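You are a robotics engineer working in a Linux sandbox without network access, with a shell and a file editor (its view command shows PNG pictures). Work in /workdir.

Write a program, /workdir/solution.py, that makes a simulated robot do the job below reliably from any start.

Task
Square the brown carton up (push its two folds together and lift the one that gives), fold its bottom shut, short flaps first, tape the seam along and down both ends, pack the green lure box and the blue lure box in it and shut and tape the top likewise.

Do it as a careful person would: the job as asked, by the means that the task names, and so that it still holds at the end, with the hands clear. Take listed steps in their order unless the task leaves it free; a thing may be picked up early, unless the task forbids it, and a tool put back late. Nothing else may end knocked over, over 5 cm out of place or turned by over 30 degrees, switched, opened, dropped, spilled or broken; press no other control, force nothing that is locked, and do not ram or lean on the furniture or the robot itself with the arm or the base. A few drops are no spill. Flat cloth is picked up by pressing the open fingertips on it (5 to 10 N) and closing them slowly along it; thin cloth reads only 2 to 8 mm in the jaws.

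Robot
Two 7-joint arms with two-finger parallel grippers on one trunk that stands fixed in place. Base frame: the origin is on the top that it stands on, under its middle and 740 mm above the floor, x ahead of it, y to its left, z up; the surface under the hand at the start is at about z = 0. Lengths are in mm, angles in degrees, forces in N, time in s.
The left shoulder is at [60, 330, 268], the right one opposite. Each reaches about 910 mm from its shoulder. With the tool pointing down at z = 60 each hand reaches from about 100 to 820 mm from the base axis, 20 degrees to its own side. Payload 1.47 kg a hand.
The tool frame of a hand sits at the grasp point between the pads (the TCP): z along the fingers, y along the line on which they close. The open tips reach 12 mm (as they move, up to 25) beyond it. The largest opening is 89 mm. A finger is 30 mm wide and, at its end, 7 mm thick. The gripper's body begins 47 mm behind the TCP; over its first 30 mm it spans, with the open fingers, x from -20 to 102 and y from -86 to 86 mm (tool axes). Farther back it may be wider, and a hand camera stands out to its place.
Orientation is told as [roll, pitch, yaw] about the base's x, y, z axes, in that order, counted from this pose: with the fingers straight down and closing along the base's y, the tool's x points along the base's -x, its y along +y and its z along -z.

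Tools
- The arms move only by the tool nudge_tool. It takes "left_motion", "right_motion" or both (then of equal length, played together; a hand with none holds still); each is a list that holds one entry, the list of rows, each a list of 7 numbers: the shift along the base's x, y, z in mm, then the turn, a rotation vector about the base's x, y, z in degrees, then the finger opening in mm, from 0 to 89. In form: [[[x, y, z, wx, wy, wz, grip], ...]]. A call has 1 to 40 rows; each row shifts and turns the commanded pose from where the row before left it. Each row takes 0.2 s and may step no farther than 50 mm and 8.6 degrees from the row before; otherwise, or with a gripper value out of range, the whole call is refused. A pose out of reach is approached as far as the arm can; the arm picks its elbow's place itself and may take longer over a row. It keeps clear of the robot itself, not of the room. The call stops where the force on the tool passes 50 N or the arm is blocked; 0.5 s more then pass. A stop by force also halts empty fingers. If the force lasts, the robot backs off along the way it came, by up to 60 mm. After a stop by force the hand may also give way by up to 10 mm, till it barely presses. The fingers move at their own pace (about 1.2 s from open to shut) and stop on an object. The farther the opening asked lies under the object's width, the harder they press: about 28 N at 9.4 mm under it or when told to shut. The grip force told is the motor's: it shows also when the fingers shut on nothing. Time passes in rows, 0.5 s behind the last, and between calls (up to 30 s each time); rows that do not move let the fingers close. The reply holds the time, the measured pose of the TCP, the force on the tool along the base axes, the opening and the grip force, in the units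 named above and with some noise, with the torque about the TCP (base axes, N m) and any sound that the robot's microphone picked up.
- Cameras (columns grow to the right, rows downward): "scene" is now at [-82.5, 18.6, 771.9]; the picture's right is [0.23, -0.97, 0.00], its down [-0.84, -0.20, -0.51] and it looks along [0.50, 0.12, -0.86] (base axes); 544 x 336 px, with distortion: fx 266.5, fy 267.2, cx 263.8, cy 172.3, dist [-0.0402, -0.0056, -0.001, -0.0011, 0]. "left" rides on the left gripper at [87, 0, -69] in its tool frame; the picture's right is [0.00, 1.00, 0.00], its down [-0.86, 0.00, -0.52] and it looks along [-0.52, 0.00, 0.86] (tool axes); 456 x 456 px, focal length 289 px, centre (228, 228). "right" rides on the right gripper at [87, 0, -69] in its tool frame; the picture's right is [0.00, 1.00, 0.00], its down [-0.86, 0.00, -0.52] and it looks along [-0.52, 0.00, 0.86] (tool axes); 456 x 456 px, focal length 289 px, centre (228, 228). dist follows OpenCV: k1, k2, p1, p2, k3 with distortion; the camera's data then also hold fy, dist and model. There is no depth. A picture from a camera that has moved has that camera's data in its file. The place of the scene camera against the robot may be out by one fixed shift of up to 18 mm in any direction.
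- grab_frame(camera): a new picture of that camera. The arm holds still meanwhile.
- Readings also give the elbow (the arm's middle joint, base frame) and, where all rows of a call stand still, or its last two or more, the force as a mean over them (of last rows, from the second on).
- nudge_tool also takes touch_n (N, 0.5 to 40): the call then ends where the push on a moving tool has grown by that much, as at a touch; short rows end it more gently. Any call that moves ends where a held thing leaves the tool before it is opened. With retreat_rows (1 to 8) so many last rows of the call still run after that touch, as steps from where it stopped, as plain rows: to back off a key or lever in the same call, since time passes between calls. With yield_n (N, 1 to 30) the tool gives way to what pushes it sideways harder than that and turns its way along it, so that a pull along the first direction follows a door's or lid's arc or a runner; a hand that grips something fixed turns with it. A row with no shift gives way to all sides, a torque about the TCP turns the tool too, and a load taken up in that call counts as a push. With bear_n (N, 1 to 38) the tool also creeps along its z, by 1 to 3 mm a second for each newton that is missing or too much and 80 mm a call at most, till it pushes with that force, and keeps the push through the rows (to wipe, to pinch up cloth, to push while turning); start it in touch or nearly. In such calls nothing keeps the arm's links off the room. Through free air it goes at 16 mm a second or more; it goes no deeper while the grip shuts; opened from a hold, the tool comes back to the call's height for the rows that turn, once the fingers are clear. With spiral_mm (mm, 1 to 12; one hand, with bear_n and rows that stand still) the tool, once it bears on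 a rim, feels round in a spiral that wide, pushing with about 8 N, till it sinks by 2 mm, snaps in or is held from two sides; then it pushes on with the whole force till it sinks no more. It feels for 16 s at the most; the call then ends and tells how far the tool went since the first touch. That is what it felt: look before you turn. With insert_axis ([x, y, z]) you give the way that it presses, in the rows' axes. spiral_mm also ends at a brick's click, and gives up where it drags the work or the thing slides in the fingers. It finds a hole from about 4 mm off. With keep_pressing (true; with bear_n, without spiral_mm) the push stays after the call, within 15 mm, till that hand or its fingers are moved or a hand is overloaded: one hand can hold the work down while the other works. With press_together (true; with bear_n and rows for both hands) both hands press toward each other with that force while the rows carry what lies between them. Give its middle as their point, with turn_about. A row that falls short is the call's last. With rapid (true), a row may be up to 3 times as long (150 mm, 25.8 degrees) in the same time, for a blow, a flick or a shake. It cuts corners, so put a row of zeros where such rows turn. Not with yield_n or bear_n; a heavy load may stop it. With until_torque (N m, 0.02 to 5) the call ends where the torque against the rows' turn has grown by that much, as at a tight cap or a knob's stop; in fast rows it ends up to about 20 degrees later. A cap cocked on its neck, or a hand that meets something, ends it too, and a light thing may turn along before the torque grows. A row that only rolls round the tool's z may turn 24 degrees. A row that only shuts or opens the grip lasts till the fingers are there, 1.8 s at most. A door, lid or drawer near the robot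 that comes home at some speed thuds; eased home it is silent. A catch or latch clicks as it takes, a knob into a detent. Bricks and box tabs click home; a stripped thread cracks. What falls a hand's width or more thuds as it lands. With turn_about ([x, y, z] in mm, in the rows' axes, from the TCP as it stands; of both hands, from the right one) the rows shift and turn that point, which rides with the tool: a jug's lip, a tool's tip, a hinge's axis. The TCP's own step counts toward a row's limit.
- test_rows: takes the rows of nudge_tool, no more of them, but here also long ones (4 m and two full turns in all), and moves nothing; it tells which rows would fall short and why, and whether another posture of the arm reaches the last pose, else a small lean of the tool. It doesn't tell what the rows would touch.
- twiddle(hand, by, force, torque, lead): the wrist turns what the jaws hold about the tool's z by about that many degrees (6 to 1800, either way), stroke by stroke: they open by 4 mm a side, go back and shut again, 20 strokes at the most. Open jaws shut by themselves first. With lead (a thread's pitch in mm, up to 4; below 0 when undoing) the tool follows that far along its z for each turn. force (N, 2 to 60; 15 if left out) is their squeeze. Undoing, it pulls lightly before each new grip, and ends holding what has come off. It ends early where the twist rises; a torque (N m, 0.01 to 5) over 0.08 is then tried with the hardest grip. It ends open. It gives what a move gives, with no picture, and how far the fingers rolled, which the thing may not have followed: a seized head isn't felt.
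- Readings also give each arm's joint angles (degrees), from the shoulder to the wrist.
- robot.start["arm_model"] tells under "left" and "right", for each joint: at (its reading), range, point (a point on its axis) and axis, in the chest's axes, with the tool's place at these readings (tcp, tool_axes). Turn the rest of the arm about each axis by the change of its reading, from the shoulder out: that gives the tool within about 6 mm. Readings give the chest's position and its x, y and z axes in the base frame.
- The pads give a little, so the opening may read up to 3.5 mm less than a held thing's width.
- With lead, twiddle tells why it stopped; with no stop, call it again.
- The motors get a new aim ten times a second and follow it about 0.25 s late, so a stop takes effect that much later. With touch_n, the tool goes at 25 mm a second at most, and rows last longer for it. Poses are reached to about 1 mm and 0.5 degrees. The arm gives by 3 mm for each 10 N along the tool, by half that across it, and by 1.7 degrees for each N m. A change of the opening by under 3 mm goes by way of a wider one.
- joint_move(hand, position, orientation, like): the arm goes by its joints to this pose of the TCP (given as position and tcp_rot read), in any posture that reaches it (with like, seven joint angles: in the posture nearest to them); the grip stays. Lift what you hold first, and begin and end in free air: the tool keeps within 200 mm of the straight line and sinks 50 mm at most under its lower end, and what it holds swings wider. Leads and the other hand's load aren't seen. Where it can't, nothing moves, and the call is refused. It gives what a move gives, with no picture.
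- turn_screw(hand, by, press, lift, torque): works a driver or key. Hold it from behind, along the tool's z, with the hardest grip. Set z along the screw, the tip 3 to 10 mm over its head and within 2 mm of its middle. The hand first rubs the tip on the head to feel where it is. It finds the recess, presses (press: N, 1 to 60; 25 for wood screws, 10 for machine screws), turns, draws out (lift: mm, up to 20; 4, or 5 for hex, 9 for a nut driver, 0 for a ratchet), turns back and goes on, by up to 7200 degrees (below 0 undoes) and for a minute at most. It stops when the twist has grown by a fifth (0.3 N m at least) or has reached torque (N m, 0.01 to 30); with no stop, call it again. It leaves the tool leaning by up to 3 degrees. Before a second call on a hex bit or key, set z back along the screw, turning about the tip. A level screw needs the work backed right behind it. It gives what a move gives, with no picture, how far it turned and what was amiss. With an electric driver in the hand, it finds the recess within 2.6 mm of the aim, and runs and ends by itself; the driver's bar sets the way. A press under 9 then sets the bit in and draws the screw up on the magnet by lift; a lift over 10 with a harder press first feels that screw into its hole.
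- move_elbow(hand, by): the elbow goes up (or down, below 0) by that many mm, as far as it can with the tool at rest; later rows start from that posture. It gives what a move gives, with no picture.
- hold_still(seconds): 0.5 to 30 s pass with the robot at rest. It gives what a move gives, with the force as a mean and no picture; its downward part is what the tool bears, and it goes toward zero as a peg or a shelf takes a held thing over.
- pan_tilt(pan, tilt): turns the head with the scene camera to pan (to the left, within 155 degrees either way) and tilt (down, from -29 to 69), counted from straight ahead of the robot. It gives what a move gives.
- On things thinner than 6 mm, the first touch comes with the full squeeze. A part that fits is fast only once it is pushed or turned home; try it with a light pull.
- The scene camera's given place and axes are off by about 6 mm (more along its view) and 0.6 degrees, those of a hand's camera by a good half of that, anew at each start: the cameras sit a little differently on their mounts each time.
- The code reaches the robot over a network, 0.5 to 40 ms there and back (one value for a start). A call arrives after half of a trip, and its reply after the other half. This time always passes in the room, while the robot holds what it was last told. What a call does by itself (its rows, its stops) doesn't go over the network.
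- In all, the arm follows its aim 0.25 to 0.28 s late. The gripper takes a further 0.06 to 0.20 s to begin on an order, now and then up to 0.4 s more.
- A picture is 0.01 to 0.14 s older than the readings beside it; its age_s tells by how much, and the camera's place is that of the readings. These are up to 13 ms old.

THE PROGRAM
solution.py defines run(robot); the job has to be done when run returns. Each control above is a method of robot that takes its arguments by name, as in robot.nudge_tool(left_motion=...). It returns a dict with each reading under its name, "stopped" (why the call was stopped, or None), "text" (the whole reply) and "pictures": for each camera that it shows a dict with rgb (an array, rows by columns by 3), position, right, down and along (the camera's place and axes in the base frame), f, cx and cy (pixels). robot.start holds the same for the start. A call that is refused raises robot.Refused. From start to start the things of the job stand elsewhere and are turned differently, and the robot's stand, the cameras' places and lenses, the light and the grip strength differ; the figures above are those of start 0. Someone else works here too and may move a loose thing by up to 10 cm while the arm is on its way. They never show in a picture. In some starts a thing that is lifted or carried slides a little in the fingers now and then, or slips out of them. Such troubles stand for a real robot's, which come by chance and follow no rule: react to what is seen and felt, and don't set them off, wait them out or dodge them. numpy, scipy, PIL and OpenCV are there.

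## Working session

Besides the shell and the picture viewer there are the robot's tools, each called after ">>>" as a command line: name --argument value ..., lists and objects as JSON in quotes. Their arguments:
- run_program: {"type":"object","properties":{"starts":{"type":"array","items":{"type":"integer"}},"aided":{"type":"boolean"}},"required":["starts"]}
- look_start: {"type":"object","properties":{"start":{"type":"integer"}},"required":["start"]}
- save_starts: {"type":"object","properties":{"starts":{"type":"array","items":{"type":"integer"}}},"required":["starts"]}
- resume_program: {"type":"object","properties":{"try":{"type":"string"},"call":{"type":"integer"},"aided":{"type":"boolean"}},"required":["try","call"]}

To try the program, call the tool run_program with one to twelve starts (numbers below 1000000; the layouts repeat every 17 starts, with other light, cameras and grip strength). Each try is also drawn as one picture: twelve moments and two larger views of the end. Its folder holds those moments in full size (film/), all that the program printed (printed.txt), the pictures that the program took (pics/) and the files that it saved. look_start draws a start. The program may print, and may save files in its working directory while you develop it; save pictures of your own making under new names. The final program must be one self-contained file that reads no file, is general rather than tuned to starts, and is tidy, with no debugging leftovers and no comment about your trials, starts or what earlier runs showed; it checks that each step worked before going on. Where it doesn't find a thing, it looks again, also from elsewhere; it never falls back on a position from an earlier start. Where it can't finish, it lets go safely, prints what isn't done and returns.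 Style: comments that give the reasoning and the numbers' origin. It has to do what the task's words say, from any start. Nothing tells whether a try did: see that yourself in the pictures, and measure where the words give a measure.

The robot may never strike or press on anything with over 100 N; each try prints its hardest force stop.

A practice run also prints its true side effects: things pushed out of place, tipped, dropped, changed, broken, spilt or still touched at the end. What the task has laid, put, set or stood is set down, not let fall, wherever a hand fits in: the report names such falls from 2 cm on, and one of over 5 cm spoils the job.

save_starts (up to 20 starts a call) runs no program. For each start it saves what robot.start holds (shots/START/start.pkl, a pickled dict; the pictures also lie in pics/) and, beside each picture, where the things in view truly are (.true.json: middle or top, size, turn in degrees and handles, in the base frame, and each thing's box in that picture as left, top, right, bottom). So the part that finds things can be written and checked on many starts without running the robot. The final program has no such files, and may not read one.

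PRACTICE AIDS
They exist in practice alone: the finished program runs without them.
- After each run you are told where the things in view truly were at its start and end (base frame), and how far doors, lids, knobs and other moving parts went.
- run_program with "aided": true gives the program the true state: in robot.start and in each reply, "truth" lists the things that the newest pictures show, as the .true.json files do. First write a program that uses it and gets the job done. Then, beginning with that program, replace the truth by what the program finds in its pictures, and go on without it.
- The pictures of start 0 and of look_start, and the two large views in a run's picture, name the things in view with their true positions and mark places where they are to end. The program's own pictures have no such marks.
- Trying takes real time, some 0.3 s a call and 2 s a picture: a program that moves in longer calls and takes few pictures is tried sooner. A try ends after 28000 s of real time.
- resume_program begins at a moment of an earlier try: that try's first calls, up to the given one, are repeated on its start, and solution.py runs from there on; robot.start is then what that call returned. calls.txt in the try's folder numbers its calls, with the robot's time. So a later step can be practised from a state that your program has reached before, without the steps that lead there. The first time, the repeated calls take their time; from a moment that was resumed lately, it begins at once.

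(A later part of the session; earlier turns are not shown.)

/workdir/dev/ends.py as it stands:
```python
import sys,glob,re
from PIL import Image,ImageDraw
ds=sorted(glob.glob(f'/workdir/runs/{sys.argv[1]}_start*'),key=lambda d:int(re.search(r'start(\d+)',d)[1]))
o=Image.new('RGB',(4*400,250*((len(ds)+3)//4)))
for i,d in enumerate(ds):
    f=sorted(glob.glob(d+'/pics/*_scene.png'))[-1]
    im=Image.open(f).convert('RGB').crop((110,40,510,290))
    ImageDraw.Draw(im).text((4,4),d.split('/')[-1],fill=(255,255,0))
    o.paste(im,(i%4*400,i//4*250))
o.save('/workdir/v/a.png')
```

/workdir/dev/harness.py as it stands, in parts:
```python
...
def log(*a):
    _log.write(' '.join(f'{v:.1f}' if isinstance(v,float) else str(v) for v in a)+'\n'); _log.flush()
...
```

>>> run_program --starts '[154,155,156,157,158,159,160,161,162,163,164,165]' --aided true

```text
start 154: the program ran to its end; ended at 893 s after 518 calls; force stops 0; side effects: none; picture: runs/104_start154/film.png
truly, at the start (base frame, mm): green lure box middle [79.0, 181.0, 16.0], turned 120.0 degrees; brown carton inside top [190.0, -74.0, 79.0], turned -63.0 degrees; blue lure box middle [270.0, 210.0, 16.0], turned -160.0 degrees; red sock middle [437.0, 363.0, 22.0]; carton leaflet middle [569.0, -143.0, 133.0], turned -90.0 degrees; blue wiping cloth middle [624.0, 318.0, 21.0]; yellow wiping cloth middle [581.0, 176.0, 22.0]; washing basket middle [622.0, 264.0, 25.0], turned -90.0 degrees; brown carton right top flap middle [377.0, -186.0, 4.0], turned to -0.0 degrees (shut 90.0, open 0.0); teal t-shirt middle [626.0, -580.0, 39.0]; shirt basket middle [622.0, -576.0, 35.0], turned -90.0 degrees; brown carton back top flap middle [364.0, -153.0, 11.0], turned to 0.0 degrees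 (shut 90.0, open 0.0); brown carton back wall middle [292.0, -190.0, 11.0], turned to 178.0 degrees (shut 90.0, open 0.0); brown carton back bottom flap middle [220.0, -227.0, 11.0], turned to 0.0 degrees (shut 90.0, open 0.0); red tape gun middle [214.0, -524.0, 29.0], turned 13.0 degrees; brown carton left top flap middle [276.0, 10.0, 8.0], turned to 0.0 degrees (shut 90.0, open 0.0)
truly, at the end (base frame, mm): brown carton middle [377.0, -34.0, 45.0], turned -91.0 degrees; blue lure box middle [299.0, -29.0, 55.0], turned -60.0 degrees; red tape gun middle [217.0, -530.0, 29.0], turned 13.0 degrees; red sock middle [437.0, 363.0, 22.0]; red sock middle [420.0, -670.0, 24.0]; teal t-shirt middle [626.0, -580.0, 39.0]; shirt basket middle [622.0, -576.0, 35.0], turned -90.0 degrees
truly, parts that move: brown carton right top flap turns from 90 (shut) to 0 (open) degrees: -0 at the start, -0.5 to 94.3 on the way, 89.7 at the end; brown carton back top flap turns from 90 (shut) to 0 (open) degrees: 0 at the start, -0.2 to 90.3 on the way, 90 at the end; brown carton back wall turns from 90 (shut) to 0 (open) degrees: 178 at the start, 49.3 to 178 on the way, 90.5 at the end; brown carton back bottom flap turns from 90 (shut) to 0 (open) degrees: 0 at the start, -1.3 to 90.3 on the way, 89.9 at the end; brown carton left top flap turns from 90 (shut) to 0 (open) degrees: 0 at the start, 0 to 96.3 on the way, 89.7 at the end; brown carton front top flap turns from 90 (shut) to 0 (open) degrees: 0 at the start, -2.5 to 90.3 on the way, 89.9 at the end; brown carton left wall turns from 90 (shut) to 0 (open) degrees: 2 at the start, 2 to 130.7 on the way, 89.5 at the end; brown carton front bottom flap turns from 90 (shut) to 0 (open) degrees: 0 at the start, 0 to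 90.3 on the way, 89.9 at the end
Could not turn the carton over: the hands have no hold on the carton.
The carton is packed and taped.

start 155: the program ran to its end; ended at 794 s after 453 calls; force stops 0; side effects: none; picture: runs/104_start155/film.png
truly, at the start (base frame, mm): green lure box middle [273.0, 93.0, 16.0], turned -157.0 degrees; brown carton inside top [87.0, -77.0, 79.0], turned -90.0 degrees; blue lure box middle [276.0, 251.0, 16.0], turned -31.0 degrees; red sock middle [437.0, 363.0, 22.0]; yellow wiping cloth middle [581.0, 176.0, 22.0]; washing basket middle [622.0, 264.0, 25.0], turned -90.0 degrees; blue wiping cloth middle [623.0, 319.0, 21.0]; carton leaflet middle [620.0, -151.0, 133.0], turned -90.0 degrees; brown carton back top flap middle [206.0, -227.0, 11.0], turned to 0.0 degrees (shut 90.0, open 0.0); brown carton front top flap middle [206.0, -77.0, 2.0], turned to 0.0 degrees (shut 90.0, open 0.0); brown carton left top flap middle [202.0, -42.0, 8.0], turned to 0.0 degrees (shut 90.0, open 0.0); brown carton back wall middle [125.0, -227.0, 11.0], turned to 178.0 degrees (shut 90.0, open 0.0); brown carton left wall middle [125.0, -42.0, 8.0], turned to 2.0 degrees (shut 90.0, open 0.0)
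truly, at the end (base frame, mm): brown carton middle [377.0, -29.0, 45.0], turned -89.0 degrees; green lure box middle [303.0, -32.0, 23.0], turned 122.0 degrees; blue lure box middle [298.0, -24.0, 55.0], turned -58.0 degrees; red sock middle [437.0, 363.0, 22.0]; red tape gun middle [175.0, -496.0, 29.0], turned 11.0 degrees; red sock middle [421.0, -670.0, 24.0]; teal t-shirt middle [626.0, -579.0, 39.0]; shirt basket middle [622.0, -576.0, 35.0], turned -90.0 degrees
truly, parts that move: brown carton back top flap turns from 90 (shut) to 0 (open) degrees: 0 at the start, 0 to 90.3 on the way, 90 at the end; brown carton front top flap turns from 90 (shut) to 0 (open) degrees: 0 at the start, -1.5 to 90.3 on the way, 90 at the end; brown carton left top flap turns from 90 (shut) to 0 (open) degrees: 0 at the start, 0 to 95.9 on the way, 89.7 at the end; brown carton back wall turns from 90 (shut) to 0 (open) degrees: 178 at the start, 47.6 to 178 on the way, 91.3 at the end; brown carton left wall turns from 90 (shut) to 0 (open) degrees: 2 at the start, 2 to 132.4 on the way, 88.7 at the end; brown carton right top flap turns from 90 (shut) to 0 (open) degrees: -0 at the start, -0 to 94.3 on the way, 89.7 at the end; brown carton left bottom flap turns from 90 (shut) to 0 (open) degrees: 0 at the start, -6.1 to 148.7 on the way, 89.7 at the end; brown carton front bottom flap turns from 90 (shut) to 0 (open) degrees: 0 at the start, 0 to 90.3 on the way, 90 at the end
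Could not pack the blue lure box: the fingers landed on something beside the blue lure box.
The carton is packed and taped.

start 156: the program ran to its end; ended at 839 s after 491 calls; force stops 0; side effects: none; picture: runs/104_start156/film.png
truly, at the start (base frame, mm): green lure box middle [201.0, 44.0, 16.0], turned -157.0 degrees; brown carton inside top [87.0, -141.0, 79.0], turned -102.0 degrees; blue lure box middle [188.0, 212.0, 16.0], turned 109.0 degrees; carton leaflet middle [549.0, -221.0, 133.0], turned -93.0 degrees; brown carton back top flap middle [171.0, -312.0, 11.0], turned to 0.0 degrees (shut 90.0, open 0.0); yellow wiping cloth middle [581.0, 126.0, 22.0]; brown carton front top flap middle [202.0, -165.0, 2.0], turned to 0.0 degrees (shut 90.0, open 0.0); red tape gun middle [239.0, -555.0, 29.0], turned 17.0 degrees; red sock middle [437.0, 313.0, 22.0]; brown carton left top flap middle [206.0, -130.0, 8.0], turned to 0.0 degrees (shut 90.0, open 0.0); washing basket middle [622.0, 214.0, 25.0], turned -90.0 degrees; brown carton back wall middle [92.0, -295.0, 11.0], turned to 178.0 degrees (shut 90.0, open 0.0); blue wiping cloth middle [624.0, 268.0, 21.0]; teal t-shirt middle [626.0, -630.0, 39.0]; brown carton left wall middle [130.0, -114.0, 8.0], turned to 2.0 degrees (shut 90.0, open 0.0); shirt basket middle [622.0, -626.0, 35.0], turned -90.0 degrees
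truly, at the end (base frame, mm): brown carton middle [375.0, -30.0, 45.0], turned -90.0 degrees; green lure box middle [297.0, -39.0, 23.0], turned 120.0 degrees; brown carton inside top [299.0, -29.0, 8.0], turned -90.0 degrees; red tape gun middle [238.0, -555.0, 29.0], turned 16.0 degrees; red sock middle [437.0, 313.0, 22.0]; red sock middle [420.0, -720.0, 24.0]; carton leaflet middle [549.0, -221.0, 133.0], turned -93.0 degrees; teal t-shirt middle [626.0, -630.0, 39.0]
truly, parts that move: brown carton back top flap turns from 90 (shut) to 0 (open) degrees: 0 at the start, 0 to 90.3 on the way, 90 at the end; brown carton front top flap turns from 90 (shut) to 0 (open) degrees: 0 at the start, -1.7 to 90.3 on the way, 90 at the end; brown carton left top flap turns from 90 (shut) to 0 (open) degrees: 0 at the start, 0 to 96.6 on the way, 89.7 at the end; brown carton back wall turns from 90 (shut) to 0 (open) degrees: 178 at the start, 49.4 to 178 on the way, 90.8 at the end; brown carton left wall turns from 90 (shut) to 0 (open) degrees: 2 at the start, 2 to 130.6 on the way, 89.2 at the end; brown carton left bottom flap turns from 90 (shut) to 0 (open) degrees: 0 at the start, -6 to 146.8 on the way, 89.7 at the end; brown carton front bottom flap turns from 90 (shut) to 0 (open) degrees: 0 at the start, 0 to 90.3 on the way, 90 at the end; brown carton back bottom flap turns from 90 (shut) to 0 (open) degrees: 0 at the start, 0 to 90.3 on the way, 90 at the end
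Could not slide the carton into place and set the head camera: the fingers landed on something beside the green lure box.
The carton is packed and taped.

start 157: the program ran to its end; ended at 946 s after 556 calls; force stops 0; side effects: none; picture: runs/104_start157/film.png
truly, at the start (base frame, mm): green lure box middle [215.0, 125.0, 16.0], turned -12.0 degrees; brown carton inside top [177.0, -76.0, 79.0], turned -80.0 degrees; blue lure box middle [106.0, 224.0, 16.0], turned 7.0 degrees; carton leaflet middle [551.0, -158.0, 133.0], turned -83.0 degrees; brown carton back top flap middle [319.0, -203.0, 11.0], turned to 0.0 degrees (shut 90.0, open 0.0); brown carton front top flap middle [294.0, -56.0, 2.0], turned to 0.0 degrees (shut 90.0, open 0.0); brown carton left top flap middle [284.0, -22.0, 8.0], turned to 0.0 degrees (shut 90.0, open 0.0); brown carton back wall middle [239.0, -217.0, 11.0], turned to 178.0 degrees (shut 90.0, open 0.0); red sock middle [437.0, 363.0, 22.0]; yellow wiping cloth middle [581.0, 176.0, 22.0]; brown carton left wall middle [208.0, -35.0, 8.0], turned to 2.0 degrees (shut 90.0, open 0.0); washing basket middle [622.0, 264.0, 25.0], turned -90.0 degrees; brown carton back bottom flap middle [159.0, -231.0, 11.0], turned to 0.0 degrees (shut 90.0, open 0.0); blue wiping cloth middle [624.0, 318.0, 21.0]; brown carton front bottom flap middle [133.0, -83.0, 2.0], turned to 0.0 degrees (shut 90.0, open 0.0); brown carton left bottom flap middle [131.0, -48.0, 8.0], turned to 0.0 degrees (shut 90.0, open 0.0)
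truly, at the end (base frame, mm): green lure box middle [306.0, -38.0, 23.0], turned -59.0 degrees; blue lure box middle [306.0, -29.0, 55.0], turned -58.0 degrees; red tape gun middle [221.0, -508.0, 29.0], turned 15.0 degrees; red sock middle [437.0, 363.0, 22.0]; red sock middle [420.0, -670.0, 24.0]; teal t-shirt middle [626.0, -580.0, 39.0]; shirt basket middle [622.0, -576.0, 35.0], turned -90.0 degrees
truly, parts that move: brown carton back top flap turns from 90 (shut) to 0 (open) degrees: 0 at the start, 0 to 90.3 on the way, 90 at the end; brown carton front top flap turns from 90 (shut) to 0 (open) degrees: 0 at the start, -2.2 to 90.3 on the way, 90 at the end; brown carton left top flap turns from 90 (shut) to 0 (open) degrees: 0 at the start, 0 to 95.5 on the way, 89.7 at the end; brown carton back wall turns from 90 (shut) to 0 (open) degrees: 178 at the start, 49.5 to 178 on the way, 90.8 at the end; brown carton left wall turns from 90 (shut) to 0 (open) degrees: 2 at the start, 2 to 130.5 on the way, 89.2 at the end; brown carton back bottom flap turns from 90 (shut) to 0 (open) degrees: 0 at the start, -1 to 90.3 on the way, 90 at the end; brown carton front bottom flap turns from 90 (shut) to 0 (open) degrees: 0 at the start, 0 to 90.3 on the way, 90 at the end; brown carton left bottom flap turns from 90 (shut) to 0 (open) degrees: 0 at the start, -5.9 to 145.3 on the way, 89.7 at the end
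Could not slide the carton into place and set the head camera: the green lure box is not held by its middle.
Could not tape the bottom: what the right hand held has slipped out.
Could not fetch the tape gun: the right hand cannot reach [ 155. -238.  148.].
The carton is packed and taped.

start 158: the program ran to its end; ended at 765 s after 422 calls; force stops 0; side effects: none; picture: runs/104_start158/film.png
truly, at the start (base frame, mm): green lure box middle [280.0, 98.0, 16.0], turned 86.0 degrees; brown carton inside top [87.0, -77.0, 79.0], turned -90.0 degrees; blue lure box middle [240.0, 286.0, 16.0], turned -128.0 degrees; red sock middle [437.0, 363.0, 22.0]; carton leaflet middle [620.0, -151.0, 133.0], turned -90.0 degrees; yellow wiping cloth middle [581.0, 176.0, 22.0]; brown carton left top flap middle [202.0, -42.0, 8.0], turned to 0.0 degrees (shut 90.0, open 0.0); brown carton front top flap middle [206.0, -77.0, 2.0], turned to 0.0 degrees (shut 90.0, open 0.0); washing basket middle [622.0, 264.0, 25.0], turned -90.0 degrees; blue wiping cloth middle [623.0, 319.0, 21.0]; brown carton back top flap middle [206.0, -227.0, 11.0], turned to 0.0 degrees (shut 90.0, open 0.0); brown carton left wall middle [125.0, -42.0, 8.0], turned to 2.0 degrees (shut 90.0, open 0.0); brown carton back wall middle [125.0, -227.0, 11.0], turned to 178.0 degrees (shut 90.0, open 0.0)
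truly, at the end (base frame, mm): green lure box middle [299.0, -26.0, 23.0], turned -59.0 degrees; brown carton inside top [301.0, -33.0, 8.0], turned -89.0 degrees; blue lure box middle [299.0, -41.0, 55.0], turned -59.0 degrees; red tape gun middle [177.0, -497.0, 29.0], turned 9.0 degrees; red sock middle [437.0, 363.0, 22.0]; red sock middle [421.0, -670.0, 24.0]; teal t-shirt middle [626.0, -579.0, 39.0]; shirt basket middle [622.0, -576.0, 35.0], turned -90.0 degrees; brown carton right wall middle [301.0, -145.0, 45.0], turned to 89.8 degrees (shut 90.0, open 0.0)
truly, parts that move: brown carton left top flap turns from 90 (shut) to 0 (open) degrees: 0 at the start, 0 to 96.1 on the way, 89.7 at the end; brown carton front top flap turns from 90 (shut) to 0 (open) degrees: 0 at the start, -1.5 to 90.3 on the way, 90 at the end; brown carton back top flap turns from 90 (shut) to 0 (open) degrees: 0 at the start, 0 to 90.3 on the way, 90 at the end; brown carton left wall turns from 90 (shut) to 0 (open) degrees: 2 at the start, 2 to 131.7 on the way, 89.8 at the end; brown carton back wall turns from 90 (shut) to 0 (open) degrees: 178 at the start, 48.3 to 178 on the way, 90.2 at the end; brown carton right top flap turns from 90 (shut) to 0 (open) degrees: -0 at the start, -0 to 93.6 on the way, 89.7 at the end; brown carton left bottom flap turns from 90 (shut) to 0 (open) degrees: 0 at the start, -6.2 to 147.5 on the way, 89.7 at the end; brown carton front bottom flap turns from 90 (shut) to 0 (open) degrees: 0 at the start, 0 to 90.3 on the way, 90 at the end
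The carton is packed and taped.

start 159: the program ran to its end; ended at 858 s after 506 calls; force stops 0; side effects: none; picture: runs/104_start159/film.png
truly, at the start (base frame, mm): green lure box middle [229.0, 78.0, 16.0], turned -177.0 degrees; brown carton inside top [194.0, -87.0, 79.0], turned -88.0 degrees; blue lure box middle [218.0, 293.0, 16.0], turned -147.0 degrees; carton leaflet middle [576.0, -157.0, 133.0], turned -81.0 degrees; red sock middle [437.0, 363.0, 22.0]; blue wiping cloth middle [624.0, 318.0, 21.0]; washing basket middle [622.0, 264.0, 25.0], turned -90.0 degrees; yellow wiping cloth middle [581.0, 176.0, 22.0]; brown carton back top flap middle [318.0, -232.0, 11.0], turned to 0.0 degrees (shut 90.0, open 0.0); brown carton front top flap middle [312.0, -82.0, 2.0], turned to 0.0 degrees (shut 90.0, open 0.0); brown carton left top flap middle [307.0, -47.0, 8.0], turned to 0.0 degrees (shut 90.0, open 0.0); brown carton back wall middle [237.0, -236.0, 11.0], turned to 178.0 degrees (shut 90.0, open 0.0); brown carton left wall middle [229.0, -51.0, 8.0], turned to 2.0 degrees (shut 90.0, open 0.0); brown carton back bottom flap middle [156.0, -239.0, 11.0], turned to 0.0 degrees (shut 90.0, open 0.0); brown carton front bottom flap middle [149.0, -89.0, 2.0], turned to 0.0 degrees (shut 90.0, open 0.0); brown carton left bottom flap middle [152.0, -54.0, 8.0], turned to 0.0 degrees (shut 90.0, open 0.0)
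truly, at the end (base frame, mm): brown carton middle [379.0, -26.0, 45.0], turned -90.0 degrees; green lure box middle [304.0, -21.0, 23.0], turned 121.0 degrees; blue lure box middle [305.0, -19.0, 55.0], turned 121.0 degrees; red tape gun middle [181.0, -488.0, 29.0], turned -13.0 degrees; red sock middle [437.0, 363.0, 22.0]; red sock middle [420.0, -670.0, 24.0]; teal t-shirt middle [626.0, -580.0, 39.0]; shirt basket middle [622.0, -576.0, 35.0], turned -90.0 degrees
truly, parts that move: brown carton back top flap turns from 90 (shut) to 0 (open) degrees: 0 at the start, 0 to 90.3 on the way, 90 at the end; brown carton front top flap turns from 90 (shut) to 0 (open) degrees: 0 at the start, -2.4 to 90.3 on the way, 90 at the end; brown carton left top flap turns from 90 (shut) to 0 (open) degrees: 0 at the start, 0 to 96.1 on the way, 89.7 at the end; brown carton back wall turns from 90 (shut) to 0 (open) degrees: 178 at the start, 50.9 to 178 on the way, 91.1 at the end; brown carton left wall turns from 90 (shut) to 0 (open) degrees: 2 at the start, 2 to 129.1 on the way, 88.9 at the end; brown carton back bottom flap turns from 90 (shut) to 0 (open) degrees: 0 at the start, 0 to 90.3 on the way, 90 at the end; brown carton front bottom flap turns from 90 (shut) to 0 (open) degrees: 0 at the start, 0 to 90.3 on the way, 90 at the end; brown carton left bottom flap turns from 90 (shut) to 0 (open) degrees: 0 at the start, -5.8 to 145.6 on the way, 89.7 at the end
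Could not tape the bottom: stopped in row 7 (right hand): the held thing left the tool; the commanded pose is now the measured one.
Could not pack the blue lure box: stopped in row 7 (right hand): the held thing left the tool; the commanded pose is now the measured one.
The carton is packed and taped.

start 160: the program ran to its end; ended at 764 s after 422 calls; force stops 0; side effects: none; picture: runs/104_start160/film.png
truly, at the start (base frame, mm): green lure box middle [192.0, 120.0, 16.0], turned 162.0 degrees; brown carton inside top [113.0, -149.0, 79.0], turned -72.0 degrees; blue lure box middle [249.0, 267.0, 16.0], turned 92.0 degrees; carton leaflet middle [596.0, -173.0, 133.0], turned -96.0 degrees; brown carton back top flap middle [272.0, -254.0, 11.0], turned to 0.0 degrees (shut 90.0, open 0.0); brown carton front top flap middle [225.0, -112.0, 2.0], turned to 0.0 degrees (shut 90.0, open 0.0); brown carton back wall middle [195.0, -280.0, 11.0], turned to 178.0 degrees (shut 90.0, open 0.0); yellow wiping cloth middle [581.0, 176.0, 22.0]; brown carton left top flap middle [210.0, -80.0, 8.0], turned to 0.0 degrees (shut 90.0, open 0.0); red tape gun middle [275.0, -505.0, 29.0], turned 17.0 degrees; red sock middle [437.0, 363.0, 22.0]; brown carton left wall middle [137.0, -104.0, 8.0], turned to 2.0 degrees (shut 90.0, open 0.0); brown carton back bottom flap middle [118.0, -305.0, 11.0], turned to 0.0 degrees (shut 90.0, open 0.0); washing basket middle [622.0, 264.0, 25.0], turned -90.0 degrees; blue wiping cloth middle [623.0, 319.0, 21.0]
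truly, at the end (base frame, mm): green lure box middle [309.0, -44.0, 23.0], turned 121.0 degrees; brown carton inside top [306.0, -32.0, 8.0], turned -90.0 degrees; blue lure box middle [309.0, -45.0, 55.0], turned 121.0 degrees; red tape gun middle [279.0, -504.0, 29.0], turned 18.0 degrees; red sock middle [437.0, 363.0, 22.0]; red sock middle [421.0, -670.0, 24.0]; teal t-shirt middle [626.0, -579.0, 39.0]; shirt basket middle [622.0, -576.0, 35.0], turned -90.0 degrees; brown carton right wall middle [306.0, -146.0, 45.0], turned to 88.6 degrees (shut 90.0, open 0.0)
truly, parts that move: brown carton back top flap turns from 90 (shut) to 0 (open) degrees: 0 at the start, -0.2 to 90.3 on the way, 90 at the end; brown carton front top flap turns from 90 (shut) to 0 (open) degrees: 0 at the start, -1.8 to 90.3 on the way, 90 at the end; brown carton back wall turns from 90 (shut) to 0 (open) degrees: 178 at the start, 49 to 178 on the way, 91.4 at the end; brown carton left top flap turns from 90 (shut) to 0 (open) degrees: 0 at the start, 0 to 95.9 on the way, 89.7 at the end; brown carton left wall turns from 90 (shut) to 0 (open) degrees: 2 at the start, 2 to 131 on the way, 88.6 at the end; brown carton back bottom flap turns from 90 (shut) to 0 (open) degrees: 0 at the start, -1.2 to 90.3 on the way, 90 at the end; brown carton right top flap turns from 90 (shut) to 0 (open) degrees: -0 at the start, -0 to 93.8 on the way, 89.7 at the end; brown carton right wall turns from 90 (shut) to 0 (open) degrees: 2 at the start, 2 to 131 on the way, 88.6 at the end
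The carton is packed and taped.

start 161: the program ran to its end; ended at 807 s after 479 calls; force stops 0; side effects: none; picture: runs/104_start161/film.png
truly, at the start (base frame, mm): green lure box middle [312.0, 116.0, 16.0], turned -176.0 degrees; brown carton inside top [133.0, -132.0, 79.0], turned -69.0 degrees; blue lure box middle [295.0, 238.0, 16.0], turned -19.0 degrees; carton leaflet middle [617.0, -185.0, 133.0], turned -91.0 degrees; red sock middle [437.0, 363.0, 22.0]; yellow wiping cloth middle [581.0, 176.0, 22.0]; brown carton back top flap middle [296.0, -230.0, 11.0], turned to 0.0 degrees (shut 90.0, open 0.0); washing basket middle [622.0, 264.0, 25.0], turned -90.0 degrees; blue wiping cloth middle [624.0, 318.0, 21.0]; brown carton front top flap middle [244.0, -90.0, 2.0], turned to 0.0 degrees (shut 90.0, open 0.0); brown carton back wall middle [220.0, -259.0, 11.0], turned to 178.0 degrees (shut 90.0, open 0.0); brown carton left top flap middle [228.0, -59.0, 8.0], turned to 0.0 degrees (shut 90.0, open 0.0); brown carton left wall middle [155.0, -86.0, 8.0], turned to 2.0 degrees (shut 90.0, open 0.0); brown carton back bottom flap middle [144.0, -288.0, 11.0], turned to 0.0 degrees (shut 90.0, open 0.0)
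truly, at the end (base frame, mm): brown carton middle [377.0, -31.0, 45.0], turned -89.0 degrees; green lure box middle [299.0, -28.0, 23.0], turned -59.0 degrees; blue lure box middle [299.0, -26.0, 55.0], turned -59.0 degrees; red tape gun middle [176.0, -486.0, 29.0], turned -9.0 degrees; red sock middle [437.0, 363.0, 22.0]; red sock middle [420.0, -670.0, 24.0]; teal t-shirt middle [626.0, -580.0, 39.0]; shirt basket middle [622.0, -576.0, 35.0], turned -90.0 degrees
truly, parts that move: brown carton back top flap turns from 90 (shut) to 0 (open) degrees: 0 at the start, -0.1 to 90.3 on the way, 90 at the end; brown carton front top flap turns from 90 (shut) to 0 (open) degrees: 0 at the start, -1.5 to 90.3 on the way, 90 at the end; brown carton back wall turns from 90 (shut) to 0 (open) degrees: 178 at the start, 49.4 to 178 on the way, 91.1 at the end; brown carton left top flap turns from 90 (shut) to 0 (open) degrees: 0 at the start, 0 to 95.1 on the way, 89.7 at the end; brown carton left wall turns from 90 (shut) to 0 (open) degrees: 2 at the start, 2 to 130.6 on the way, 88.9 at the end; brown carton back bottom flap turns from 90 (shut) to 0 (open) degrees: 0 at the start, -1.3 to 90.3 on the way, 90 at the end; brown carton right top flap turns from 90 (shut) to 0 (open) degrees: -0 at the start, -0 to 92.8 on the way, 89.7 at the end; brown carton right wall turns from 90 (shut) to 0 (open) degrees: 2 at the start, 2 to 130.6 on the way, 88.9 at the end
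Could not slide the carton into place and set the head camera: what the right hand held has slipped out.
The carton is packed and taped.

start 162: the program ran to its end; ended at 819 s after 472 calls; force stops 0; side effects: none; picture: runs/104_start162/film.png
truly, at the start (base frame, mm): green lure box middle [262.0, 151.0, 16.0], turned 1.0 degrees; brown carton inside top [112.0, -154.0, 79.0], turned -100.0 degrees; blue lure box middle [256.0, 330.0, 16.0], turned -124.0 degrees; red sock middle [437.0, 363.0, 22.0]; yellow wiping cloth middle [581.0, 176.0, 22.0]; carton leaflet middle [574.0, -168.0, 133.0], turned -93.0 degrees; washing basket middle [622.0, 264.0, 25.0], turned -90.0 degrees; brown carton left top flap middle [230.0, -140.0, 8.0], turned to 0.0 degrees (shut 90.0, open 0.0); blue wiping cloth middle [624.0, 318.0, 21.0]; brown carton front top flap middle [228.0, -175.0, 2.0], turned to 0.0 degrees (shut 90.0, open 0.0); brown carton left wall middle [154.0, -126.0, 8.0], turned to 2.0 degrees (shut 90.0, open 0.0); brown carton back top flap middle [202.0, -323.0, 11.0], turned to 0.0 degrees (shut 90.0, open 0.0); brown carton back wall middle [122.0, -308.0, 11.0], turned to 178.0 degrees (shut 90.0, open 0.0); brown carton left bottom flap middle [78.0, -113.0, 8.0], turned to 0.0 degrees (shut 90.0, open 0.0); brown carton front bottom flap middle [68.0, -146.0, 2.0], turned to 0.0 degrees (shut 90.0, open 0.0)
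truly, at the end (base frame, mm): brown carton middle [380.0, -29.0, 45.0], turned -90.0 degrees; green lure box middle [311.0, -32.0, 23.0], turned 121.0 degrees; blue lure box middle [309.0, -29.0, 55.0], turned -59.0 degrees; red tape gun middle [195.0, -520.0, 29.0], turned -5.0 degrees; red sock middle [437.0, 363.0, 22.0]; red sock middle [420.0, -670.0, 24.0]; teal t-shirt middle [626.0, -580.0, 39.0]; shirt basket middle [622.0, -576.0, 35.0], turned -90.0 degrees
truly, parts that move: brown carton left top flap turns from 90 (shut) to 0 (open) degrees: 0 at the start, 0 to 95.6 on the way, 89.8 at the end; brown carton front top flap turns from 90 (shut) to 0 (open) degrees: 0 at the start, -1.7 to 90.3 on the way, 90.1 at the end; brown carton left wall turns from 90 (shut) to 0 (open) degrees: 2 at the start, 2 to 131.7 on the way, 89.6 at the end; brown carton back top flap turns from 90 (shut) to 0 (open) degrees: 0 at the start, 0 to 90.3 on the way, 90.1 at the end; brown carton back wall turns from 90 (shut) to 0 (open) degrees: 178 at the start, 48.3 to 178 on the way, 90.4 at the end; brown carton left bottom flap turns from 90 (shut) to 0 (open) degrees: 0 at the start, -5.9 to 148.1 on the way, 89.7 at the end; brown carton front bottom flap turns from 90 (shut) to 0 (open) degrees: 0 at the start, 0 to 90.3 on the way, 90 at the end; brown carton back bottom flap turns from 90 (shut) to 0 (open) degrees: 0 at the start, -1.3 to 90.3 on the way, 90 at the end
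The carton is packed and taped.

start 163: the program ran to its end; ended at 814 s after 462 calls; force stops 0; side effects: none; picture: runs/104_start163/film.png
truly, at the start (base frame, mm): green lure box middle [239.0, 184.0, 16.0], turned 12.0 degrees; brown carton inside top [93.0, -15.0, 79.0], turned -86.0 degrees; blue lure box middle [215.0, 334.0, 16.0], turned 152.0 degrees; carton leaflet middle [584.0, -113.0, 133.0], turned -91.0 degrees; red tape gun middle [187.0, -471.0, 29.0], turned 7.0 degrees; teal t-shirt middle [626.0, -530.0, 39.0]; shirt basket middle [622.0, -526.0, 35.0], turned -90.0 degrees; brown carton back top flap middle [221.0, -156.0, 11.0], turned to 0.0 degrees (shut 90.0, open 0.0); red sock middle [420.0, -620.0, 24.0]; brown carton back wall middle [140.0, -162.0, 11.0], turned to 178.0 degrees (shut 90.0, open 0.0)
truly, at the end (base frame, mm): brown carton middle [375.0, -29.0, 45.0], turned -89.0 degrees; green lure box middle [296.0, -24.0, 23.0], turned -59.0 degrees; blue lure box middle [299.0, -44.0, 55.0], turned 121.0 degrees; red sock middle [437.0, 413.0, 22.0]; red tape gun middle [188.0, -470.0, 29.0], turned 7.0 degrees; red sock middle [420.0, -620.0, 24.0]; teal t-shirt middle [626.0, -530.0, 39.0]; shirt basket middle [622.0, -526.0, 35.0], turned -90.0 degrees
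truly, parts that move: brown carton back top flap turns from 90 (shut) to 0 (open) degrees: 0 at the start, 0 to 90.3 on the way, 90 at the end; brown carton back wall turns from 90 (shut) to 0 (open) degrees: 178 at the start, 49.9 to 178 on the way, 91.9 at the end; brown carton front top flap turns from 90 (shut) to 0 (open) degrees: 0 at the start, -2.6 to 90.3 on the way, 90 at the end; brown carton left top flap turns from 90 (shut) to 0 (open) degrees: 0 at the start, 0 to 96.4 on the way, 89.7 at the end; brown carton right top flap turns from 90 (shut) to 0 (open) degrees: -0 at the start, -0 to 93.9 on the way, 89.7 at the end; brown carton left wall turns from 90 (shut) to 0 (open) degrees: 2 at the start, 2 to 130.1 on the way, 88.1 at the end; brown carton right wall turns from 90 (shut) to 0 (open) degrees: 2 at the start, 2 to 130.1 on the way, 88.1 at the end; brown carton back bottom flap turns from 90 (shut) to 0 (open) degrees: 0 at the start, -1.5 to 90.3 on the way, 90 at the end
The carton is packed and taped.

start 164: the program ran to its end; ended at 780 s after 442 calls; force stops 0; side effects: none; picture: runs/104_start164/film.png
truly, at the start (base frame, mm): green lure box middle [227.0, 159.0, 16.0], turned 157.0 degrees; brown carton inside top [112.0, -88.0, 79.0], turned -114.0 degrees; blue lure box middle [273.0, 327.0, 16.0], turned 38.0 degrees; carton leaflet middle [565.0, -162.0, 133.0], turned -87.0 degrees; red sock middle [437.0, 363.0, 22.0]; yellow wiping cloth middle [581.0, 176.0, 22.0]; brown carton left top flap middle [231.0, -103.0, 8.0], turned to 0.0 degrees (shut 90.0, open 0.0); brown carton front top flap middle [220.0, -136.0, 2.0], turned to 0.0 degrees (shut 90.0, open 0.0); washing basket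 middle [622.0, 264.0, 25.0], turned -90.0 degrees; blue wiping cloth middle [624.0, 318.0, 21.0]; brown carton left wall middle [160.0, -71.0, 8.0], turned to 2.0 degrees (shut 90.0, open 0.0); brown carton back top flap middle [159.0, -273.0, 11.0], turned to 0.0 degrees (shut 90.0, open 0.0); brown carton left bottom flap middle [90.0, -40.0, 8.0], turned to 0.0 degrees (shut 90.0, open 0.0); brown carton front bottom flap middle [72.0, -70.0, 2.0], turned to 0.0 degrees (shut 90.0, open 0.0); brown carton back wall middle [85.0, -240.0, 11.0], turned to 178.0 degrees (shut 90.0, open 0.0)
truly, at the end (base frame, mm): brown carton middle [375.0, -30.0, 45.0], turned -90.0 degrees; green lure box middle [299.0, -31.0, 23.0], turned 120.0 degrees; blue lure box middle [294.0, -24.0, 55.0], turned 121.0 degrees; red tape gun middle [276.0, -492.0, 29.0], turned 12.0 degrees; red sock middle [437.0, 363.0, 22.0]; red sock middle [420.0, -670.0, 24.0]; teal t-shirt middle [626.0, -580.0, 39.0]; shirt basket middle [622.0, -576.0, 35.0], turned -90.0 degrees
truly, parts that move: brown carton left top flap turns from 90 (shut) to 0 (open) degrees: 0 at the start, 0 to 96.8 on the way, 89.7 at the end; brown carton front top flap turns from 90 (shut) to 0 (open) degrees: 0 at the start, -1.2 to 90.3 on the way, 90 at the end; brown carton left wall turns from 90 (shut) to 0 (open) degrees: 2 at the start, 2 to 131.3 on the way, 89.7 at the end; brown carton back top flap turns from 90 (shut) to 0 (open) degrees: 0 at the start, 0 to 90.3 on the way, 90 at the end; brown carton left bottom flap turns from 90 (shut) to 0 (open) degrees: 0 at the start, -6 to 146.4 on the way, 89.7 at the end; brown carton front bottom flap turns from 90 (shut) to 0 (open) degrees: 0 at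 the start, 0 to 90.3 on the way, 90 at the end; brown carton back wall turns from 90 (shut) to 0 (open) degrees: 178 at the start, 48.7 to 178 on the way, 90.3 at the end; brown carton right top flap turns from 90 (shut) to 0 (open) degrees: -0 at the start, -0 to 94.3 on the way, 89.7 at the end
The carton is packed and taped.

start 165: the program ran to its end; ended at 797 s after 446 calls; force stops 0; side effects: none; picture: runs/104_start165/film.png
truly, at the start (base frame, mm): green lure box middle [311.0, 236.0, 16.0], turned -118.0 degrees; brown carton inside top [129.0, -136.0, 79.0], turned -67.0 degrees; blue lure box middle [183.0, 260.0, 16.0], turned 107.0 degrees; carton leaflet middle [584.0, -159.0, 133.0], turned -89.0 degrees; teal t-shirt middle [626.0, -580.0, 39.0]; shirt basket middle [622.0, -576.0, 35.0], turned -90.0 degrees; red sock middle [437.0, 363.0, 22.0]; brown carton back top flap middle [297.0, -226.0, 11.0], turned to 0.0 degrees (shut 90.0, open 0.0); yellow wiping cloth middle [581.0, 176.0, 22.0]; blue wiping cloth middle [624.0, 318.0, 21.0]; washing basket middle [622.0, 264.0, 25.0], turned -90.0 degrees; brown carton back wall middle [222.0, -259.0, 11.0], turned to 178.0 degrees (shut 90.0, open 0.0); red sock middle [420.0, -670.0, 24.0]; red tape gun middle [177.0, -525.0, 29.0], turned 1.0 degrees; brown carton front top flap middle [237.0, -89.0, 2.0], turned to 0.0 degrees (shut 90.0, open 0.0)
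truly, at the end (base frame, mm): green lure box middle [298.0, -34.0, 23.0], turned 120.0 degrees; brown carton inside top [299.0, -28.0, 8.0], turned -90.0 degrees; blue lure box middle [300.0, -23.0, 55.0], turned 121.0 degrees; red sock middle [437.0, 363.0, 22.0]; red tape gun middle [179.0, -528.0, 29.0], turned 1.0 degrees; red sock middle [420.0, -670.0, 24.0]; teal t-shirt middle [626.0, -580.0, 39.0]; shirt basket middle [622.0, -576.0, 35.0], turned -90.0 degrees
truly, parts that move: brown carton back top flap turns from 90 (shut) to 0 (open) degrees: 0 at the start, 0 to 90.3 on the way, 90 at the end; brown carton back wall turns from 90 (shut) to 0 (open) degrees: 178 at the start, 49.3 to 178 on the way, 90.5 at the end; brown carton front top flap turns from 90 (shut) to 0 (open) degrees: 0 at the start, -2.2 to 90.3 on the way, 90 at the end; brown carton back bottom flap turns from 90 (shut) to 0 (open) degrees: 0 at the start, 0 to 90.3 on the way, 90 at the end; brown carton left top flap turns from 90 (shut) to 0 (open) degrees: 0 at the start, 0 to 96.4 on the way, 89.7 at the end; brown carton left wall turns from 90 (shut) to 0 (open) degrees: 2 at the start, 2 to 130.7 on the way, 89.5 at the end; brown carton front bottom flap turns from 90 (shut) to 0 (open) degrees: 0 at the start, 0 to 90.3 on the way, 90 at the end; brown carton left bottom flap turns from 90 (shut) to 0 (open) degrees: 0 at the start, -5.9 to 146.8 on the way, 89.7 at the end
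The carton is packed and taped.
```

```bash
cd /workdir/dev; ./sm 104; cat > tr <<'E'
#!/bin/bash
# tr batch start before after: log round each trouble
grep -B${3:-3} -A${4:-8} TROUBLE /workdir/runs/$1_start$2/log.txt | grep -v PRINT | sed -E 's/ (bbf|btf|fbf|ftf|lbf|rbf|ltf|rtf|bw):[-0-9.]+//g; s/ q\[[^]]*\]//' | cut -c1-${W:-140}
E
chmod +x tr; ./tr 104 154 4 12; echo; ./tr 104 161 2 7; echo; grep -E "fallen_gun|TROUBLE|flip_gun|tip_gun|slide_gun|drag" ../runs/104_start157/log.txt | cut -c1-100;  ./tr 104 157 2 2; python3 ends.py 104
```

```text
104_start154: 
    [7 #255] the hands have no hold on the carton ['self.carry_carton(carton, roll 
104_start155: 
    [9 #301] the fingers landed on something beside the blue lure box ["('pack the 
104_start156: 
    [1 #38] the fingers landed on something beside the green lure box ['fold, acro
104_start157: 
    [1 #22] the green lure box is not held by its middle ['fold, across = self.pla
    [6 #211] what the right hand held has slipped out ["('tape the bottom', lambda:
104_start158: 
104_start159: 
    [6 #151] stopped in row 7 (right hand): the held thing left the tool; the comma (again)
104_start160: 
104_start161: 
    [1 #26] what the right hand held has slipped out ['fold, across = self.place_f
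104_start162: 
104_start163: 
104_start164: 
104_start165: 
#252 472s nudge L [352  99 154] F[-0.4  5.3 -0.6] w60.8 R [ 350 -168  154] F[ 0.5 -5.6 -0.3] w61.1   
#253 473s nudge L [352  96 155] F[-0.2  4.  -0.6] w60.8 R [ 350 -166  154] F[ 0.1 -3.4 -1.4] w61.6   
#254 474s nudge L [351  94 155] F[-0.2  3.9 -0.6] w60.3 R [ 350 -162  154] F[-0.2 -3.3  0.4] w62.8   
#255 476s nudge L [352  92 154] F[ 1.6  5.6 -1.8] w60.5 R [ 351 -160  154] F[ 0.  -5.7 -0.1] w62.8   
TROUBLE the hands have no hold on the carton ['self.carry_carton(carton, roll if carton.in_place() else 0)', 'keep_squeeze(leg[-1], most)']
#256 476s pic scene blue@[261,313,16]y-151t0 green@[79,181,16]y120t0
#257 478s hold_   
#258 479s nudge L [352  92 152] F[-0.1  4.6 -0.5] w60.5 R [ 351 -160  152] F[ 0.4 -4.9  0. ] w62.8   
#259 480s nudge L [353  92 150] F[-0.3  4.9 -0.5] w60.5 R [ 352 -159  150] F[-0.1 -4.5  0.1] w62.2   
#260 482s nudge L [352  92 148] F[-0.6  3.8  0.5] w60.5 R [ 351 -159  149] F[-0.3 -4.4  0.2] w62.2   
#261 483s nudge L [352  91 147] F[ 0.1  3.1 -0.1] w60.5 R [ 350 -160  147] F[-0.3 -3.7  0.9] w62.2   
#262 484s nudge L [352  91 145] F[-0.2  3.   1. ] w60.6 R [ 351 -160  145] F[-0.2 -3.5  0.4] w61.8   
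#263 486s nudge L [351  90 143] F[0.2 2.4 0.6] w60.6 R [ 351 -159  142] F[-2.8 -3.3  0.7] w61.8   
#264 487s nudge L [351  91 141] F[-0.1  1.5  1.4] w60.4 R [ 350 -159  141] F[-1.8 -2.8  0.5] w61.8   
#265 488s nudge L [352  91 138] F[-0.3  3.4  1.3] w61.0 R [ 350 -160  139] F[-1.4 -3.2  1.6] w61.8   
#266 489s nudge L [352  97 138] F[1.  2.7 1.5] w59.8 R [ 351 -167  139] F[ 0.6 -0.8  1.8] w73.4  STOP row 2 (right hand): the held thing lef

#25 30s nudge R [266 314  78] F[-0.3  0.7 -0.9] w49.4 g25   
#26 31s nudge R [266 315  61] F[ 0.8  0.4 -0.9] w45.9 g0 {'touch_n': 8}  
TROUBLE what the right hand held has slipped out ['fold, across = self.place_flat()', 'self.make_room([flat_block(*place) for place in self.
#27 31s pic scene blue@[272,315,16]y0t0 green@[312,116,16]y-176t0
#28 33s hold_   
#29 34s nudge R [266 315  61] F[ 0.   0.  -0.2] w0.1 g20  STOP row 1 (right hand): the held thing left the tool; the commanded  
#30 37s nudge R [264 313 270] F[-0.3 -0.6 -0.3] w0.1 g20   
   !! ['right hand out of reach, approached as far as the arm can: row 10 (row 10: the arm is stretched; short by 25.0 mm and 0.0 degrees)']
#31 39s joint R [ 310 -146  145] F[ 0.1 -0.5  0.1] w0.1 g20   

TROUBLE the green lure box is not held by its middle ['fold, across = self.place_flat()', 'self.make
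TROUBLE what the right hand held has slipped out ["('tape the bottom', lambda: self.tape(HALF_OPEN))
   > drag None
   > slide_gun None
   > slide_gun None
   > slide_gun None
#22 28s pic right blue@[106,224,16]y7t0 brown@[213,-69,2]y-80t0 green@[296,114,16]y-9t0
   > lure_centred right False
TROUBLE the green lure box is not held by its middle ['fold, across = self.place_flat()', 'self.make_room([flat_block(*place) for place in s
#23 28s pic scene blue@[106,224,16]y7t0 brown@[213,-69,2]y-80t0 green@[296,114,16]y-9t0
--
#210 408s nudge R [ 305 -221  354] F[0.7 0.7 5.3] w21.8 g28  rip  
#211 411s nudge R [ 306 -293  299] F[0.1 0.3 0.3] w25.7 g1  snap  
TROUBLE what the right hand held has slipped out ["('tape the bottom', lambda: self.tape(HALF_OPEN)),", 'self.strip(carton)']
#212 411s pic scene blue@[106,224,16]y7t0 brown@[222,-31,119]y-90t90 green@[67,120,16]y0t0 redt@[198,-175,69]y-50t58
```

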